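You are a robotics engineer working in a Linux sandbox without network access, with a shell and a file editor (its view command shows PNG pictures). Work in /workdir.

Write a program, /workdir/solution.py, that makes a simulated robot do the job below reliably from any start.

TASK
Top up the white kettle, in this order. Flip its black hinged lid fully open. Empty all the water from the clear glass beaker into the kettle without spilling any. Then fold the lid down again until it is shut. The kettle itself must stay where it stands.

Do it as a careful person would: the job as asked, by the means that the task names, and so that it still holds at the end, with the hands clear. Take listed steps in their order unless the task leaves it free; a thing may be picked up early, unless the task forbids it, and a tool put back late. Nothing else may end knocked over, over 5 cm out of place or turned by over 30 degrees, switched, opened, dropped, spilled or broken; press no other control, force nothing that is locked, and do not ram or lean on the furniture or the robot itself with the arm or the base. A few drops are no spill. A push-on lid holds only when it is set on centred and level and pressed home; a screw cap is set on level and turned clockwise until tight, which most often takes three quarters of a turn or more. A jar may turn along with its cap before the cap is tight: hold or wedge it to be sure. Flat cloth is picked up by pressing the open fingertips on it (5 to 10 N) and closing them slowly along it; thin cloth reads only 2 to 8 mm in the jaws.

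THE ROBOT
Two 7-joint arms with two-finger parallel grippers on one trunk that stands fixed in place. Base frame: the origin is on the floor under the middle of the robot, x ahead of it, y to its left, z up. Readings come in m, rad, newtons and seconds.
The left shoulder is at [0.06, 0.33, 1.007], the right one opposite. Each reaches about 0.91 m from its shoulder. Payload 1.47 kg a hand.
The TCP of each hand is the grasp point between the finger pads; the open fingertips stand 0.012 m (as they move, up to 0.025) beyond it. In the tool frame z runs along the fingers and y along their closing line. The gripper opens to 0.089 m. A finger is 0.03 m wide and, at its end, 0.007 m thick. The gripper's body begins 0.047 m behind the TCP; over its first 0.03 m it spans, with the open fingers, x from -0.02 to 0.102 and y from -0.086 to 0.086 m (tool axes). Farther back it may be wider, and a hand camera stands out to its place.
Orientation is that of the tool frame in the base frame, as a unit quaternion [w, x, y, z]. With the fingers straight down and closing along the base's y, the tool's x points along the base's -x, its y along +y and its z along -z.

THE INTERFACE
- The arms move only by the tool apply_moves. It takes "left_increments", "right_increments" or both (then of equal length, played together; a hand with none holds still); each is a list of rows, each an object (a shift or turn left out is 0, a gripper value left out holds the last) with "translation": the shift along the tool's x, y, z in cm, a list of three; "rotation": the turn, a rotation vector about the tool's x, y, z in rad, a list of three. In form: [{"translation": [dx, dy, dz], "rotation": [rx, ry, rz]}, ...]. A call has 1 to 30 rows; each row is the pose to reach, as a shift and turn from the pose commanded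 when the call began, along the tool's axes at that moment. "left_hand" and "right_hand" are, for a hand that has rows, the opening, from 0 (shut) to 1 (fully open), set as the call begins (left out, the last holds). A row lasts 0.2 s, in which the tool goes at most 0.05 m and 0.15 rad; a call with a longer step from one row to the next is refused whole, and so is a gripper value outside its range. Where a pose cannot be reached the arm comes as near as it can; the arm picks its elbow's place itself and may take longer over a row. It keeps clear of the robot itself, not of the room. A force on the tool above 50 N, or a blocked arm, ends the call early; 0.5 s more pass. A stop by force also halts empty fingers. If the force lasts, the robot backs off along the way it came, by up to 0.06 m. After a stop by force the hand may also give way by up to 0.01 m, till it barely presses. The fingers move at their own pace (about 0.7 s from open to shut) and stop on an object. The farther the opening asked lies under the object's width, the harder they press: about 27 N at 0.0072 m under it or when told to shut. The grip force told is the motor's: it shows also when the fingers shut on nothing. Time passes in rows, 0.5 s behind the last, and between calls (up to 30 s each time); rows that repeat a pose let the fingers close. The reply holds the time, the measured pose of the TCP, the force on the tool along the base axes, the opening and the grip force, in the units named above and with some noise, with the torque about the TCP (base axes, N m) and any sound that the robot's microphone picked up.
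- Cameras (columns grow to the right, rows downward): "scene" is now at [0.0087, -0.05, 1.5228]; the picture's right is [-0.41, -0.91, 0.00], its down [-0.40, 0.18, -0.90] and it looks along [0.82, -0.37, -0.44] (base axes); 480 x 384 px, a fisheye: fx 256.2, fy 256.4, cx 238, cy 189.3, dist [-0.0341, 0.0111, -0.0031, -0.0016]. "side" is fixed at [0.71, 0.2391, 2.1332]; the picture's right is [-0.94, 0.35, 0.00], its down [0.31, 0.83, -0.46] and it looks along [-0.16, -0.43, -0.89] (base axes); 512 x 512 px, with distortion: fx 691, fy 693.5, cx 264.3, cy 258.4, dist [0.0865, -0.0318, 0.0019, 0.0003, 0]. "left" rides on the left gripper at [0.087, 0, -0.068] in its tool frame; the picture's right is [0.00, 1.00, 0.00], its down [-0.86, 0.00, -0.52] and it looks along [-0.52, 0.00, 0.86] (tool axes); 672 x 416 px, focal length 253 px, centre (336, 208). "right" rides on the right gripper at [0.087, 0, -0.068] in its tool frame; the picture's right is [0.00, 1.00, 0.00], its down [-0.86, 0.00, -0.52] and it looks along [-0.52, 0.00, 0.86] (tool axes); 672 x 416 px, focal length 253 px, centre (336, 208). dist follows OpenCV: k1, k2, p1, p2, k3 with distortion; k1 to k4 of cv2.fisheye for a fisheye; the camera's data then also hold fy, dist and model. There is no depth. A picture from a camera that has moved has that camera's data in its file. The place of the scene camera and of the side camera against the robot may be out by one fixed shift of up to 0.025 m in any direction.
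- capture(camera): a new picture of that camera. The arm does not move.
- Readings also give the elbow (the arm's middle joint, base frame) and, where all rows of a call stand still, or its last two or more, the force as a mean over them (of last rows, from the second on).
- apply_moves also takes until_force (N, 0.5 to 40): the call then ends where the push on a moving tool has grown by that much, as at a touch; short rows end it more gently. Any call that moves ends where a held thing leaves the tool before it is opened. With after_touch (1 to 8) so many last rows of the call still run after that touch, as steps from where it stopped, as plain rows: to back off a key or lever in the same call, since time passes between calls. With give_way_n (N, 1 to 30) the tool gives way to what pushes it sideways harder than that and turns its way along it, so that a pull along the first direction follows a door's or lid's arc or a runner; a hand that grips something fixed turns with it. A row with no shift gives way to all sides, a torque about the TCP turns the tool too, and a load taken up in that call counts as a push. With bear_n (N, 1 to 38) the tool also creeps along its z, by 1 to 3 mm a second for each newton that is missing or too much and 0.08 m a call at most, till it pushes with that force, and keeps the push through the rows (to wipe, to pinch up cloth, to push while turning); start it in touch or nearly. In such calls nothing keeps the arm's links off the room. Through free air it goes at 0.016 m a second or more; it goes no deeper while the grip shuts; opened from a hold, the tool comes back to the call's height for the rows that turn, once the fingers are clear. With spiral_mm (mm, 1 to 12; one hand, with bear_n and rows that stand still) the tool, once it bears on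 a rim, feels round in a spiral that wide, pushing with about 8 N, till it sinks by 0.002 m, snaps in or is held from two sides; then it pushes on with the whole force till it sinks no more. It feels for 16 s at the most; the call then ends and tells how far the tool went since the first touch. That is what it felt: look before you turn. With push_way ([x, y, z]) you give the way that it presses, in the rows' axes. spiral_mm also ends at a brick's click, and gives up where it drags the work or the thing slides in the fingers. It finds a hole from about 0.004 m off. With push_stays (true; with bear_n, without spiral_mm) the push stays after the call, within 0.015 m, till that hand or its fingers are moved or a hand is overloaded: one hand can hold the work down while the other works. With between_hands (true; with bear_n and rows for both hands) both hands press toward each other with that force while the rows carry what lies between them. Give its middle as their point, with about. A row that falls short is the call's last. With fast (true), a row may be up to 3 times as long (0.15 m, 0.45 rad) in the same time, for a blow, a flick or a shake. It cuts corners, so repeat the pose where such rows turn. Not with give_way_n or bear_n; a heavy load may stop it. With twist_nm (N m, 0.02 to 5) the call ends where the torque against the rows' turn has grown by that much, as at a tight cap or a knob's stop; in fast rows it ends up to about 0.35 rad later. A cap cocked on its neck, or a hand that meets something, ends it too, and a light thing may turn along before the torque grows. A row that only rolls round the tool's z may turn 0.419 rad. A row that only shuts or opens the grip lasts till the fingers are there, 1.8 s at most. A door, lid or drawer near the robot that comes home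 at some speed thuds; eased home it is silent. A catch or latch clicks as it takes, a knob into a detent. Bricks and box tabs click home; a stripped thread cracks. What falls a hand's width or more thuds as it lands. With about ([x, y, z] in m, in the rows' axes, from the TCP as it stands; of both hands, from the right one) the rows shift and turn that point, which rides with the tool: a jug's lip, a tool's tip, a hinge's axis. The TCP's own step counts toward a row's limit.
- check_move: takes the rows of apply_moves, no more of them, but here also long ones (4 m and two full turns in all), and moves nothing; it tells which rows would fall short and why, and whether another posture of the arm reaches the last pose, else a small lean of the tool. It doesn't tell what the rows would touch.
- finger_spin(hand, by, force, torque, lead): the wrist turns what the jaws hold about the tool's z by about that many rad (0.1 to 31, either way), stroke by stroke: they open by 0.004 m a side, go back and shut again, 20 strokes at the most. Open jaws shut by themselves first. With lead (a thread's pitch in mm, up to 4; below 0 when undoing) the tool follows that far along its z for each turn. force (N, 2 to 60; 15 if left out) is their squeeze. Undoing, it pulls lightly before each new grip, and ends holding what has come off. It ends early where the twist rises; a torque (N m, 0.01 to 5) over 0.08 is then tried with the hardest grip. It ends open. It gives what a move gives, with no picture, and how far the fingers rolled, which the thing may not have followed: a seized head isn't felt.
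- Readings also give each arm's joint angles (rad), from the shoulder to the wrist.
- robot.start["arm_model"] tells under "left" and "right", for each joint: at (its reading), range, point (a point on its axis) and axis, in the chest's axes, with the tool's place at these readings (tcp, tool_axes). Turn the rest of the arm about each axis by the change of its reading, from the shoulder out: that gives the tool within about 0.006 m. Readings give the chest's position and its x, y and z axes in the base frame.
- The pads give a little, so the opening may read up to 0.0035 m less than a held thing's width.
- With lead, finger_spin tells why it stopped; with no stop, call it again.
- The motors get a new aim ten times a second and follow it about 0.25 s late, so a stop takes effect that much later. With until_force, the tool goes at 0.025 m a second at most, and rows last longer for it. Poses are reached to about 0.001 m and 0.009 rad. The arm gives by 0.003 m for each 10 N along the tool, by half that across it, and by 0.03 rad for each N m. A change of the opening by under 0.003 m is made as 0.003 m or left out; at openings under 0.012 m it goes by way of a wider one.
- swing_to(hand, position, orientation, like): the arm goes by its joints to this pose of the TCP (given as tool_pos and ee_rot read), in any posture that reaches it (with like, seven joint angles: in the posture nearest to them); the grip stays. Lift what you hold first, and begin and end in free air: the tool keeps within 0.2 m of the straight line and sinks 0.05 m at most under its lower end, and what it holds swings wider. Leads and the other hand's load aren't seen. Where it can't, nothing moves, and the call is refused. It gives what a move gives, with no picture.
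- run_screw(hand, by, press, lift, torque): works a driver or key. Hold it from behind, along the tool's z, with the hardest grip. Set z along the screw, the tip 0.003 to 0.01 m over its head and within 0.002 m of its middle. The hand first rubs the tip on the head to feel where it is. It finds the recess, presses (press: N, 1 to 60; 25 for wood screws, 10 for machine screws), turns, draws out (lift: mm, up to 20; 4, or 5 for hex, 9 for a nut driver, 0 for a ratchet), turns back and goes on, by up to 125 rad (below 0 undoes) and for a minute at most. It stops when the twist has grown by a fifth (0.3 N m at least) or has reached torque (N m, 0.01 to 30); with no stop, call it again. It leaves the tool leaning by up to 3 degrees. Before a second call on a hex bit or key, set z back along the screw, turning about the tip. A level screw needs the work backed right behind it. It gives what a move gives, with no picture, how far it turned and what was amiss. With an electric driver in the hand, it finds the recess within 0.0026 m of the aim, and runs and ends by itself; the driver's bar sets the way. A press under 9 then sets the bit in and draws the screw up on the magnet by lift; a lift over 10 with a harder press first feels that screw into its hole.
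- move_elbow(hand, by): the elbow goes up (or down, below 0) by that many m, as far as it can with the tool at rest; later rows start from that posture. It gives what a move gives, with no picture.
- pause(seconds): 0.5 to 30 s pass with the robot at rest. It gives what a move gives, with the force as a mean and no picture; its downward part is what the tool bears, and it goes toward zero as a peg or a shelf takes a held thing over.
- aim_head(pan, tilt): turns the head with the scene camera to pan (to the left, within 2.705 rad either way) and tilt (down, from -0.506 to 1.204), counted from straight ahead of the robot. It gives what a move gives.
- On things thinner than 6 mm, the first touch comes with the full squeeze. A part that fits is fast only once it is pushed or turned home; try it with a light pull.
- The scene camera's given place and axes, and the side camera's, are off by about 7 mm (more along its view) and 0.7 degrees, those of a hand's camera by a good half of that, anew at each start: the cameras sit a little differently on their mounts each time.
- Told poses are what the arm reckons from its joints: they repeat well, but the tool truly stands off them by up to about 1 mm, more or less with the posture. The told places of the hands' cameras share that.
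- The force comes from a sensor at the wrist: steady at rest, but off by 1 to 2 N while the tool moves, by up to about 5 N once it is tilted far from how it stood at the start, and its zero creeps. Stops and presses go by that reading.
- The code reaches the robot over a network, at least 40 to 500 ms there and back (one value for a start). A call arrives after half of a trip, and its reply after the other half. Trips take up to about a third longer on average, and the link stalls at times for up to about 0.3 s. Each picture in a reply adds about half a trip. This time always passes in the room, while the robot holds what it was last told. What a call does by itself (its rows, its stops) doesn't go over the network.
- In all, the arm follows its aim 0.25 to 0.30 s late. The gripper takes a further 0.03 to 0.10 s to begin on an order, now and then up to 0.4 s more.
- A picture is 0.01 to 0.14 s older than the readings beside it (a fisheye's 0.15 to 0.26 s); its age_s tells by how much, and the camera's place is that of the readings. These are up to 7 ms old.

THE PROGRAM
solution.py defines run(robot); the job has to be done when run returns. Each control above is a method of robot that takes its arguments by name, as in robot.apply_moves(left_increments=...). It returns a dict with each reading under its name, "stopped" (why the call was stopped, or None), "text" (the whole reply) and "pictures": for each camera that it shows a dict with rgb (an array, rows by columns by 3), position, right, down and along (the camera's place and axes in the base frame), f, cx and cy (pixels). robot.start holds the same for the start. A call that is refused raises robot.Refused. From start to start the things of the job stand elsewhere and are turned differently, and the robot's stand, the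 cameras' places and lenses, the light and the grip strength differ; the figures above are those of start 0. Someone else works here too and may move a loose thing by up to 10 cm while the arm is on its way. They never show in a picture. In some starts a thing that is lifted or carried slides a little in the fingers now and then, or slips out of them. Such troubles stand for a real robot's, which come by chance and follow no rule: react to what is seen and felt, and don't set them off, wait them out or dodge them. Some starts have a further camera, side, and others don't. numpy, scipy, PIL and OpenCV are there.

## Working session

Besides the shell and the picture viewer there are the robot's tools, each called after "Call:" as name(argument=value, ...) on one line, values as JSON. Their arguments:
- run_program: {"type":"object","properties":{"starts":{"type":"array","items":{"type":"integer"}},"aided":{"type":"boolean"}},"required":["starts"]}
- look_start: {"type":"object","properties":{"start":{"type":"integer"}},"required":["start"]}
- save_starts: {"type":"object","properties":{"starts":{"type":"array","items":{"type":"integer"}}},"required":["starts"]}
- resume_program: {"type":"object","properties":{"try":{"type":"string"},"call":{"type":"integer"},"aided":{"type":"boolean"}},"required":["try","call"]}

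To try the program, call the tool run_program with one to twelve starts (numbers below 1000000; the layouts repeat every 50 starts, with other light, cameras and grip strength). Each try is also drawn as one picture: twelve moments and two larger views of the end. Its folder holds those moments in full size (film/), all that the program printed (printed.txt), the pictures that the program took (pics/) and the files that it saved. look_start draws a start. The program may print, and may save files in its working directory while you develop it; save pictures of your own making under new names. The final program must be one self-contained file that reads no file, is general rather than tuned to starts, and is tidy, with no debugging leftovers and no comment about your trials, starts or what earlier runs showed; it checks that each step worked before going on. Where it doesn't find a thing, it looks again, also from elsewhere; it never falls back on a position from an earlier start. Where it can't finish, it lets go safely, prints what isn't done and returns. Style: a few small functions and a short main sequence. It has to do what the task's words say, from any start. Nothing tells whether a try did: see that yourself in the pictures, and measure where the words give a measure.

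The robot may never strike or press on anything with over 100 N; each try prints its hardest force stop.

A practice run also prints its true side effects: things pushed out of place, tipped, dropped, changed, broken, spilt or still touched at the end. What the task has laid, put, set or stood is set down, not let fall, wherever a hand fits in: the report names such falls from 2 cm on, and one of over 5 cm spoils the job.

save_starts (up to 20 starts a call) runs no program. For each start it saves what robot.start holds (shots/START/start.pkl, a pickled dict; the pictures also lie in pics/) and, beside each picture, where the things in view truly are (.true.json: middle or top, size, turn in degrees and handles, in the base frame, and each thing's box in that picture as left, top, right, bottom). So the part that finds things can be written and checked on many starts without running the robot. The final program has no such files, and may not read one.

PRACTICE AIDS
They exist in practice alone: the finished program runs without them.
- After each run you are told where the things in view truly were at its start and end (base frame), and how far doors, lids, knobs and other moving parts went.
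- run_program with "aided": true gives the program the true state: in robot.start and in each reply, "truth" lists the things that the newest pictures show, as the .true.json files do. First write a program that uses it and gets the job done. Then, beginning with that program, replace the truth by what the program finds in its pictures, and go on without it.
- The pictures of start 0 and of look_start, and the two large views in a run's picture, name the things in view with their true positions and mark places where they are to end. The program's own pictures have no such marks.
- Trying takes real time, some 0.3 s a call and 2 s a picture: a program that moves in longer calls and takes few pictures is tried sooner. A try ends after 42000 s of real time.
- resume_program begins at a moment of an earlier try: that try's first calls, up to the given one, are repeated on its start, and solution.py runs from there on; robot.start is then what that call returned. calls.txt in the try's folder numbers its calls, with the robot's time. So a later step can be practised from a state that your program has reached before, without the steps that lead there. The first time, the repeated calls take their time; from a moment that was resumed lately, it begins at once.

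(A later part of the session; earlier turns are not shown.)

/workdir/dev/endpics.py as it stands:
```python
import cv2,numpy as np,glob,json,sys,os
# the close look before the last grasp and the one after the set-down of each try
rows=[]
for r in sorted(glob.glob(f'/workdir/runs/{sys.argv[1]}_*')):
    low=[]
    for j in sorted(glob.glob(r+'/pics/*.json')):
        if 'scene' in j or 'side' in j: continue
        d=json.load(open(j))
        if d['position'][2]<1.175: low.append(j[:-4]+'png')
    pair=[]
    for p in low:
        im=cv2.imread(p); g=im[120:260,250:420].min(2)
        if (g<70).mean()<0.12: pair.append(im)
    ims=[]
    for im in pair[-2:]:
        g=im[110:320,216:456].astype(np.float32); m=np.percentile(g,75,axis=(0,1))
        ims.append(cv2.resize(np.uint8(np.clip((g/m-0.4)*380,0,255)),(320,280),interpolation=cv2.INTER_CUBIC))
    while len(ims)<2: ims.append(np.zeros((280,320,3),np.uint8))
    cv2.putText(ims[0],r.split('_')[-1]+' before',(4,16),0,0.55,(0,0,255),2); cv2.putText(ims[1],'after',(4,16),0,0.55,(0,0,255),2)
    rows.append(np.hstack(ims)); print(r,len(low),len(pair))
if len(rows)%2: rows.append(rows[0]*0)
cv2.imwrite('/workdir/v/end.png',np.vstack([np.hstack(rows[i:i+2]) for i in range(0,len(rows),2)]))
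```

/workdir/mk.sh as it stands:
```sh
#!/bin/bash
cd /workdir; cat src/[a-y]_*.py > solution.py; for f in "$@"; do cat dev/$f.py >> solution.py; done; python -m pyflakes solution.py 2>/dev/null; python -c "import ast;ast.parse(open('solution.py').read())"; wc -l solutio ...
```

Call:
resume_program(try="037_start48", call=96)

```text
start 48: the program ran to its end; ended at 217 s after 22 calls; force stops 0; side effects: spilled 36 ml or g; spilled 36 ml, and the words allow no drop; something was spilt; picture: runs/038_start48/film.png
truly, at the start (base frame, m): kettle lid middle [0.565, 0.323, 1.099], turned to -0.0 degrees (shut 0.0, open 82.0); glass beaker middle [0.546, -0.115, 0.946], turned 15.0 degrees; kettle middle [0.593, 0.328, 0.998], turned 11.0 degrees
truly, at the end (base frame, m): kettle lid middle [0.616, 0.33, 1.156], turned to 82.0 degrees (shut 0.0, open 82.0); glass beaker middle [0.545, -0.195, 0.946], turned 15.0 degrees; kettle middle [0.595, 0.326, 0.998], turned 9.0 degrees; lid middle [0.84, -0.3, 1.028], turned -90.0 degrees; lid middle [0.9, -0.19, 1.073], turned -90.0 degrees; ointment spatula middle [0.82, -0.02, 0.908], turned 95.0 degrees; brown medicine bottle middle [0.84, -0.3, 0.966], turned -90.0 degrees
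truly, parts that move: kettle lid turns from 0 (shut) to 82 (open) degrees: -0 at the start, -0 to 82 on the way, 82 at the end; kettle switch turns from 0 (shut) to 14 (open) degrees: -0 at the start, -0 to -0 on the way, 0 at the end; capsule caps slides from 0 (shut) to 6 (open) mm: 0 at the start, 0 to 0 on the way, 0 at the end
lighter by 0.5
```

```bash
cd /workdir; ./mk.sh; cmp solution.py dev/solution_037.py && echo same
```

```text
1129 solution.py
11:11:23
same
```

Call:
run_program(starts=[1005,2106,3212,4314,5416,6519,7623,8724,9826,10931,12034,13135], aided=false)

```text
start 1005: the program ran to its end; ended at 442 s after 229 calls; force stops 0; side effects: none; picture: runs/039_start1005/film.png
truly, at the start (base frame, m): kettle lid middle [0.65, 0.19, 1.099], turned to -0.0 degrees (shut 0.0, open 82.0); glass beaker middle [0.702, -0.213, 0.946], turned 84.0 degrees; kettle middle [0.653, 0.162, 0.998], turned -82.0 degrees
truly, at the end (base frame, m): kettle lid middle [0.651, 0.186, 1.099], turned to -0.0 degrees (shut 0.0, open 82.0); glass beaker middle [0.702, -0.213, 0.946], turned 84.0 degrees; kettle middle [0.654, 0.159, 0.998], turned -81.0 degrees
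truly, parts that move: kettle lid turns from 0 (shut) to 82 (open) degrees: -0 at the start, -0 to 82 on the way, -0 at the end; kettle switch turns from 0 (shut) to 14 (open) degrees: -0 at the start, -0 to -0 on the way, 0 at the end; compounding scale tare key slides from 0 (shut) to 2 (open) mm: -0 at the start, -0 to -0 on the way, -0 at the end; tube crimper front jaw slides from -40 (shut) to 1 (open) mm: -33.2 at the start, -33.2 to -33.2 on the way, -33.2 at the end
Poured about 150 ml.
All steps are through.

start 2106: the program ran to its end; ended at 349 s after 214 calls; force stops 0; side effects: none; picture: runs/039_start2106/film.png
truly, at the start (base frame, m): kettle lid middle [0.659, -0.081, 1.099], turned to -0.0 degrees (shut 0.0, open 82.0); glass beaker middle [0.637, -0.365, 0.946], turned -111.0 degrees; kettle middle [0.631, -0.087, 0.998], turned -168.0 degrees
truly, at the end (base frame, m): kettle lid middle [0.66, -0.08, 1.099], turned to -0.0 degrees (shut 0.0, open 82.0); glass beaker middle [0.643, -0.361, 0.946], turned -107.0 degrees; kettle middle [0.633, -0.085, 0.998], turned -168.0 degrees
truly, parts that move: kettle lid turns from 0 (shut) to 82 (open) degrees: -0 at the start, -0 to 82 on the way, -0 at the end; kettle switch turns from 0 (shut) to 14 (open) degrees: -0 at the start, -0 to -0 on the way, 0 at the end; compounding scale tare key slides from 0 (shut) to 2 (open) mm: -0 at the start, -0 to -0 on the way, -0 at the end; tube crimper front jaw slides from -40 (shut) to 1 (open) mm: -33.2 at the start, -33.2 to -33.2 on the way, -33.2 at the end
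Poured about 150 ml.
All steps are through.

start 3212: the program ran to its end; ended at 396 s after 220 calls; force stops 0; side effects: none; picture: runs/039_start3212/film.png
truly, at the start (base frame, m): kettle lid middle [0.627, 0.222, 1.099], turned to -0.0 degrees (shut 0.0, open 82.0); glass beaker middle [0.611, -0.233, 0.946], turned 115.0 degrees; kettle middle [0.651, 0.236, 0.998], turned 30.0 degrees
truly, at the end (base frame, m): kettle lid middle [0.636, 0.221, 1.099], turned to -0.0 degrees (shut 0.0, open 82.0); glass beaker middle [0.614, -0.235, 0.946], turned 118.0 degrees; kettle middle [0.66, 0.235, 0.998], turned 30.0 degrees
truly, parts that move: kettle lid turns from 0 (shut) to 82 (open) degrees: -0 at the start, -0 to 82 on the way, -0 at the end; kettle switch turns from 0 (shut) to 14 (open) degrees: -0 at the start, -0 to -0 on the way, 0 at the end; capsule press lever turns from -50 (shut) to 0 (open) degrees: -50 at the start, -50 to -50 on the way, -50 at the end; capsule press plate slides from -100 (shut) to 2 (open) mm: -96 at the start, -96 to -96 on the way, -96 at the end; compounding scale tare key slides from 0 (shut) to 2 (open) mm: -0 at the start, -0 to -0 on the way, -0 at the end; capsule caps slides from 0 (shut) to 6 (open) mm: 0 at the start, 0 to 0 on the way, 0 at the end
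Poured about 100 ml.
All steps are through.

start 4314: the program ran to its end; ended at 362 s after 215 calls; force stops 0; side effects: none; picture: runs/039_start4314/film.png
truly, at the start (base frame, m): kettle lid middle [0.601, 0.11, 1.099], turned to -0.0 degrees (shut 0.0, open 82.0); glass beaker middle [0.59, -0.238, 0.946], turned 52.0 degrees; kettle middle [0.626, 0.122, 0.998], turned 27.0 degrees
truly, at the end (base frame, m): kettle lid middle [0.604, 0.109, 1.099], turned to -0.0 degrees (shut 0.0, open 82.0); glass beaker middle [0.59, -0.237, 0.946], turned 52.0 degrees; kettle middle [0.629, 0.121, 0.998], turned 27.0 degrees
truly, parts that move: kettle lid turns from 0 (shut) to 82 (open) degrees: -0 at the start, -0 to 82 on the way, -0 at the end; kettle switch turns from 0 (shut) to 14 (open) degrees: -0 at the start, -0 to -0 on the way, 0 at the end; compounding scale tare key slides from 0 (shut) to 2 (open) mm: -0 at the start, -0 to -0 on the way, -0 at the end
Poured about 110 ml.
All steps are through.

start 5416: the program ran to its end; ended at 266 s after 158 calls; force stops 0; side effects: none; picture: runs/039_start5416/film.png
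truly, at the start (base frame, m): kettle lid middle [0.583, -0.161, 1.099], turned to -0.0 degrees (shut 0.0, open 82.0); glass beaker middle [0.699, -0.403, 0.946], turned 14.0 degrees; kettle middle [0.578, -0.134, 0.998], turned 100.0 degrees
truly, at the end (base frame, m): kettle lid middle [0.583, -0.161, 1.099], turned to -0.0 degrees (shut 0.0, open 82.0); glass beaker middle [0.7, -0.403, 0.946], turned 13.0 degrees; kettle middle [0.578, -0.133, 0.998], turned 99.0 degrees
truly, parts that move: kettle lid turns from 0 (shut) to 82 (open) degrees: -0 at the start, -0 to 82 on the way, -0 at the end; kettle switch turns from 0 (shut) to 14 (open) degrees: -0 at the start, -0 to -0 on the way, 0 at the end; tube crimper front jaw slides from -40 (shut) to 1 (open) mm: -33.2 at the start, -33.2 to -33.2 on the way, -33.2 at the end; tube crimper lever turns from -50 (shut) to 0 (open) degrees: -50 at the start, -50 to -50 on the way, -50 at the end; compounding scale tare key slides from 0 (shut) to 2 (open) mm: -0 at the start, -0 to -0 on the way, -0 at the end
Poured about 110 ml.
All steps are through.

start 6519: the program ran to its end; ended at 440 s after 222 calls; force stops 0; side effects: none; picture: runs/039_start6519/film.png
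truly, at the start (base frame, m): kettle lid middle [0.632, 0.115, 1.099], turned to -0.0 degrees (shut 0.0, open 82.0); glass beaker middle [0.709, -0.223, 0.946], turned -66.0 degrees; kettle middle [0.633, 0.143, 0.998], turned 90.0 degrees
truly, at the end (base frame, m): kettle lid middle [0.633, 0.115, 1.099], turned to -0.0 degrees (shut 0.0, open 82.0); glass beaker middle [0.71, -0.223, 0.946], turned -66.0 degrees; kettle middle [0.635, 0.143, 0.998], turned 88.0 degrees
truly, parts that move: kettle lid turns from 0 (shut) to 82 (open) degrees: -0 at the start, -0 to 82 on the way, -0 at the end; kettle switch turns from 0 (shut) to 14 (open) degrees: -0 at the start, -0 to -0 on the way, 0 at the end; compounding scale tare key slides from 0 (shut) to 2 (open) mm: -0 at the start, -0 to -0 on the way, -0 at the end; tube crimper front jaw slides from -40 (shut) to 1 (open) mm: -33.2 at the start, -33.2 to -33.2 on the way, -33.2 at the end
Poured about 90 ml.
All steps are through.

start 7623: the program ran to its end; ended at 266 s after 173 calls; force stops 0; side effects: none; picture: runs/039_start7623/film.png
truly, at the start (base frame, m): kettle lid middle [0.639, -0.178, 1.099], turned to -0.0 degrees (shut 0.0, open 82.0); glass beaker middle [0.765, -0.429, 0.946], turned -16.0 degrees; kettle middle [0.633, -0.15, 0.998], turned 104.0 degrees
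truly, at the end (base frame, m): kettle lid middle [0.638, -0.175, 1.099], turned to -0.0 degrees (shut 0.0, open 82.0); glass beaker middle [0.766, -0.429, 0.946], turned -16.0 degrees; kettle middle [0.632, -0.148, 0.998], turned 103.0 degrees
truly, parts that move: kettle lid turns from 0 (shut) to 82 (open) degrees: -0 at the start, -0 to 82 on the way, -0 at the end; kettle switch turns from 0 (shut) to 14 (open) degrees: -0 at the start, -0 to -0 on the way, 0 at the end; tube crimper lever turns from -50 (shut) to 0 (open) degrees: -50 at the start, -50 to -50 on the way, -50 at the end; compounding scale tare key slides from 0 (shut) to 2 (open) mm: -0 at the start, -0 to -0 on the way, -0 at the end; tube crimper front jaw slides from -40 (shut) to 1 (open) mm: -33.2 at the start, -33.2 to -33.2 on the way, -33.2 at the end; tube crimper rear jaw slides from -40 (shut) to 1 (open) mm: -33.2 at the start, -33.2 to -33.2 on the way, -33.2 at the end
Poured about 130 ml.
All steps are through.

start 8724: the program ran to its end; ended at 438 s after 226 calls; force stops 0; side effects: none; picture: runs/039_start8724/film.png
truly, at the start (base frame, m): kettle lid middle [0.658, -0.001, 1.099], turned to -0.0 degrees (shut 0.0, open 82.0); glass beaker middle [0.58, -0.266, 0.946], turned -17.0 degrees; kettle middle [0.665, -0.028, 0.998], turned -73.0 degrees
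truly, at the end (base frame, m): kettle lid middle [0.657, -0.004, 1.099], turned to -0.0 degrees (shut 0.0, open 82.0); glass beaker middle [0.581, -0.265, 0.946], turned -15.0 degrees; kettle middle [0.666, -0.03, 0.998], turned -70.0 degrees
truly, parts that move: kettle lid turns from 0 (shut) to 82 (open) degrees: -0 at the start, -0 to 81.9 on the way, -0 at the end; kettle switch turns from 0 (shut) to 14 (open) degrees: -0 at the start, -0 to -0 on the way, 0 at the end; compounding scale tare key slides from 0 (shut) to 2 (open) mm: -0 at the start, -0 to -0 on the way, -0 at the end
Poured about 90 ml.
All steps are through.

start 9826: the program ran to its end; ended at 390 s after 223 calls; force stops 0; side effects: none; picture: runs/039_start9826/film.png
truly, at the start (base frame, m): kettle lid middle [0.693, 0.134, 1.099], turned to -0.0 degrees (shut 0.0, open 82.0); glass beaker middle [0.786, -0.511, 0.946], turned -50.0 degrees; kettle middle [0.697, 0.161, 0.998], turned 83.0 degrees
truly, at the end (base frame, m): kettle lid middle [0.692, 0.139, 1.099], turned to -0.0 degrees (shut 0.0, open 82.0); glass beaker middle [0.786, -0.512, 0.946], turned -50.0 degrees; kettle middle [0.696, 0.166, 0.998], turned 81.0 degrees
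truly, parts that move: kettle lid turns from 0 (shut) to 82 (open) degrees: -0 at the start, -0 to 82 on the way, -0 at the end; kettle switch turns from 0 (shut) to 14 (open) degrees: -0 at the start, -0 to -0 on the way, 0 at the end; tube crimper lever turns from -50 (shut) to 0 (open) degrees: -50 at the start, -50 to -50 on the way, -50 at the end; compounding scale tare key slides from 0 (shut) to 2 (open) mm: -0 at the start, -0 to -0 on the way, -0 at the end; capsule press lever turns from -50 (shut) to 0 (open) degrees: -50 at the start, -50 to -50 on the way, -50 at the end; capsule press plate slides from -100 (shut) to 2 (open) mm: -96 at the start, -96 to -96 on the way, -96 at the end; capsule caps slides from 0 (shut) to 6 (open) mm: 0 at the start, 0 to 0 on the way, 0 at the end; tube crimper front jaw slides from -40 (shut) to 1 (open) mm: -33.2 at the start, -33.2 to -33.2 on the way, -33.2 at the end
Poured about 70 ml.
All steps are through.

start 10931: the program ran to its end; ended at 420 s after 227 calls; force stops 0; side effects: none; picture: runs/039_start10931/film.png
truly, at the start (base frame, m): kettle lid middle [0.618, 0.128, 1.099], turned to -0.0 degrees (shut 0.0, open 82.0); glass beaker middle [0.714, -0.111, 0.946], turned -177.0 degrees; kettle middle [0.636, 0.149, 0.998], turned 49.0 degrees
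truly, at the end (base frame, m): kettle lid middle [0.621, 0.136, 1.099], turned to -0.0 degrees (shut 0.0, open 82.0); glass beaker middle [0.715, -0.111, 0.946], turned -177.0 degrees; kettle middle [0.641, 0.156, 0.998], turned 47.0 degrees
truly, parts that move: kettle lid turns from 0 (shut) to 82 (open) degrees: -0 at the start, -0 to 82 on the way, -0 at the end; kettle switch turns from 0 (shut) to 14 (open) degrees: -0 at the start, -0 to -0 on the way, 0 at the end; compounding scale tare key slides from 0 (shut) to 2 (open) mm: -0 at the start, -0 to -0 on the way, -0 at the end
Poured about 90 ml.
All steps are through.

start 12034: the program ran to its end; ended at 424 s after 221 calls; force stops 0; side effects: none; picture: runs/039_start12034/film.png
truly, at the start (base frame, m): kettle lid middle [0.543, 0.298, 1.099], turned to -0.0 degrees (shut 0.0, open 82.0); glass beaker middle [0.53, -0.066, 0.946], turned -94.0 degrees; kettle middle [0.569, 0.287, 0.998], turned -23.0 degrees
truly, at the end (base frame, m): kettle lid middle [0.547, 0.295, 1.099], turned to -0.0 degrees (shut 0.0, open 82.0); glass beaker middle [0.526, -0.064, 0.946], turned -94.0 degrees; kettle middle [0.573, 0.284, 0.998], turned -23.0 degrees
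truly, parts that move: kettle lid turns from 0 (shut) to 82 (open) degrees: -0 at the start, -0 to 82 on the way, -0 at the end; kettle switch turns from 0 (shut) to 14 (open) degrees: -0 at the start, -0 to -0 on the way, 0 at the end; compounding scale tare key slides from 0 (shut) to 2 (open) mm: -0 at the start, -0 to -0 on the way, -0 at the end
Poured about 90 ml.
All steps are through.

start 13135: the program ran to its end; ended at 272 s after 157 calls; force stops 0; side effects: none; picture: runs/039_start13135/film.png
truly, at the start (base frame, m): kettle lid middle [0.62, 0.003, 1.099], turned to -0.0 degrees (shut 0.0, open 82.0); glass beaker middle [0.738, -0.217, 0.946], turned 161.0 degrees; kettle middle [0.612, 0.03, 0.998], turned 107.0 degrees
truly, at the end (base frame, m): kettle lid middle [0.621, 0.004, 1.099], turned to -0.0 degrees (shut 0.0, open 82.0); glass beaker middle [0.739, -0.216, 0.946], turned 161.0 degrees; kettle middle [0.614, 0.031, 0.998], turned 106.0 degrees
truly, parts that move: kettle lid turns from 0 (shut) to 82 (open) degrees: -0 at the start, -0 to 82 on the way, -0 at the end; kettle switch turns from 0 (shut) to 14 (open) degrees: -0 at the start, -0 to -0 on the way, 0 at the end; compounding scale tare key slides from 0 (shut) to 2 (open) mm: -0 at the start, -0 to -0 on the way, -0 at the end; tube crimper front jaw slides from -40 (shut) to 1 (open) mm: -33.2 at the start, -33.2 to -33.2 on the way, -33.2 at the end
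Poured about 110 ml.
All steps are through.
```

```bash
cd /workdir; sed -i 's/for im in pair\[-2:\]:/for im in (pair[0],pair[-1]):/' dev/endpics.py; python dev/endpics.py 039 >/dev/null; python - <<'E'
import cv2,numpy as np,glob
im=cv2.imread('/workdir/v/end.png'); cv2.imwrite('/workdir/v/end.png',cv2.resize(im,None,fx=0.75,fy=0.75,interpolation=cv2.INTER_AREA))
T=[]
for r in sorted(glob.glob('/workdir/runs/037_*'))+sorted(glob.glob('/workdir/runs/039_*')):
    p=sorted(glob.glob(r+'/pics/*.png'))[-1]; t=cv2.resize(cv2.imread(p)[70:370,176:496],(213,200),interpolation=cv2.INTER_AREA)
    cv2.putText(t,r.split('start')[-1],(4,16),0,0.55,(0,0,255),2); T.append(t)
while len(T)%6: T.append(T[0]*0)
cv2.imwrite('/workdir/v/lids.png',np.vstack([np.hstack(T[i:i+6]) for i in range(0,len(T),6)]))
E
cmp solution.py runs/039_start1005/solution.py && cmp solution.py runs/037_start40/solution.py && echo "final file is the tested one"; grep -n -E "^(import|from) " solution.py
```

```text
final file is the tested one
7:from contextlib import suppress
9:import cv2
10:import numpy as np
11:from scipy import ndimage
12:from scipy.spatial.transform import Rotation
```

View /workdir/v/end.png

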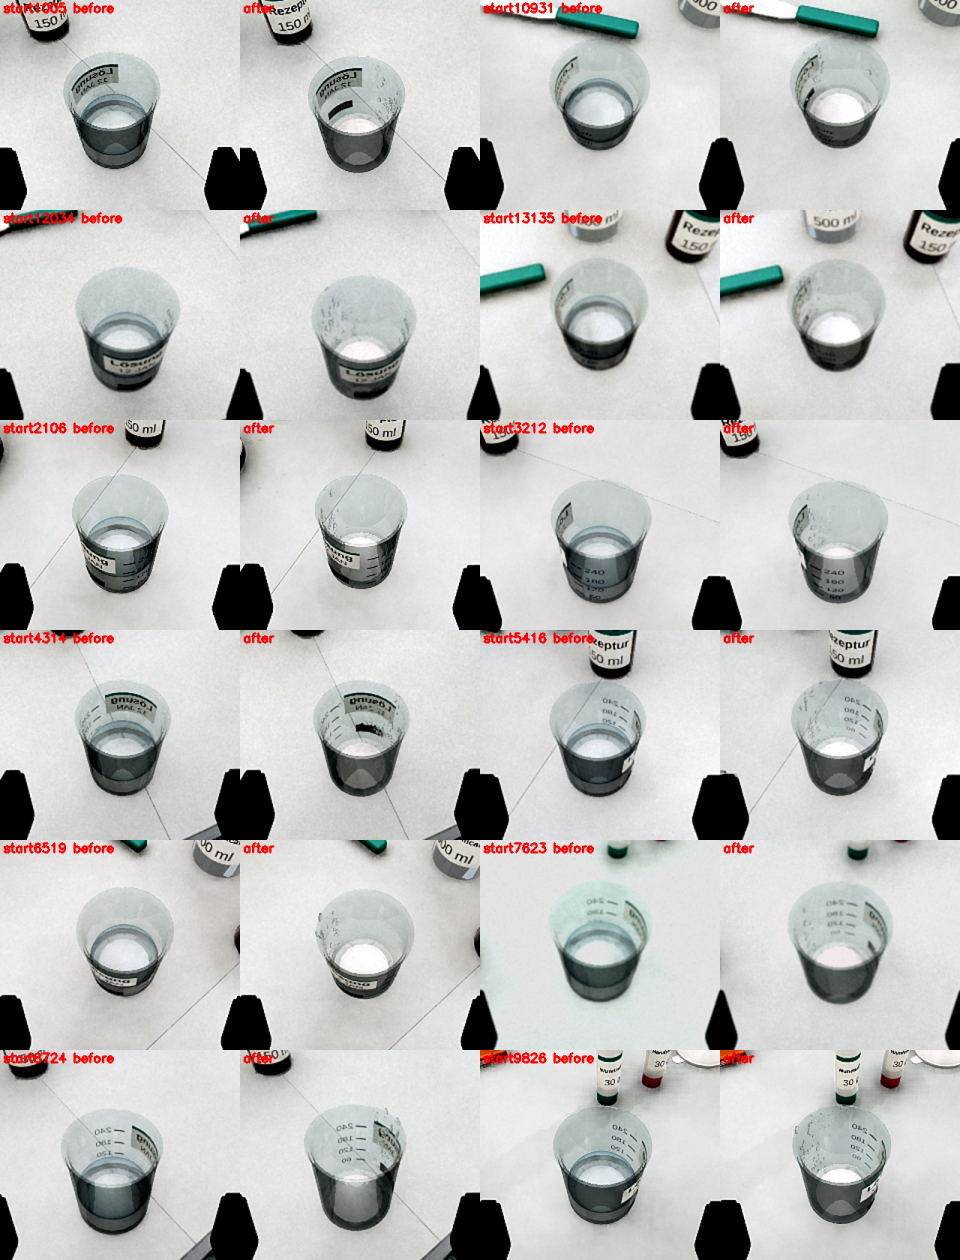

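View /workdir/v/lids.png

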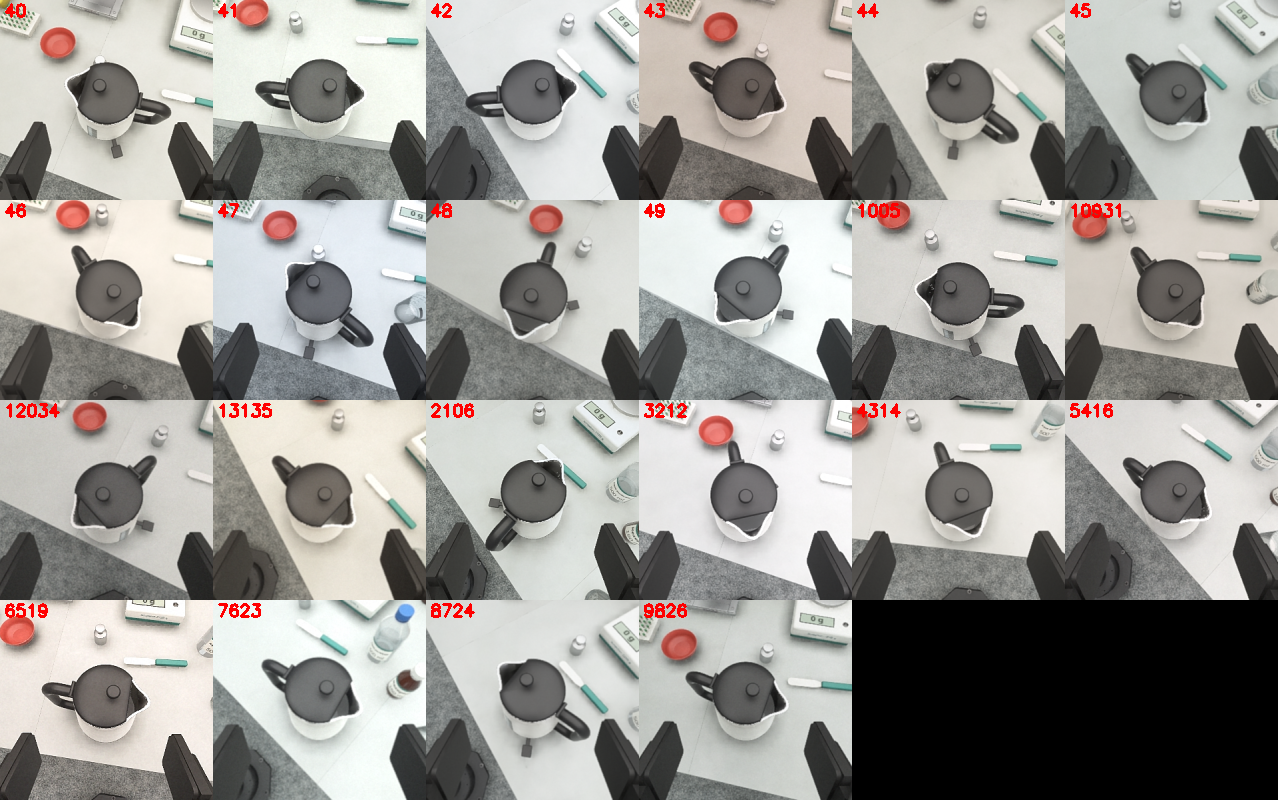

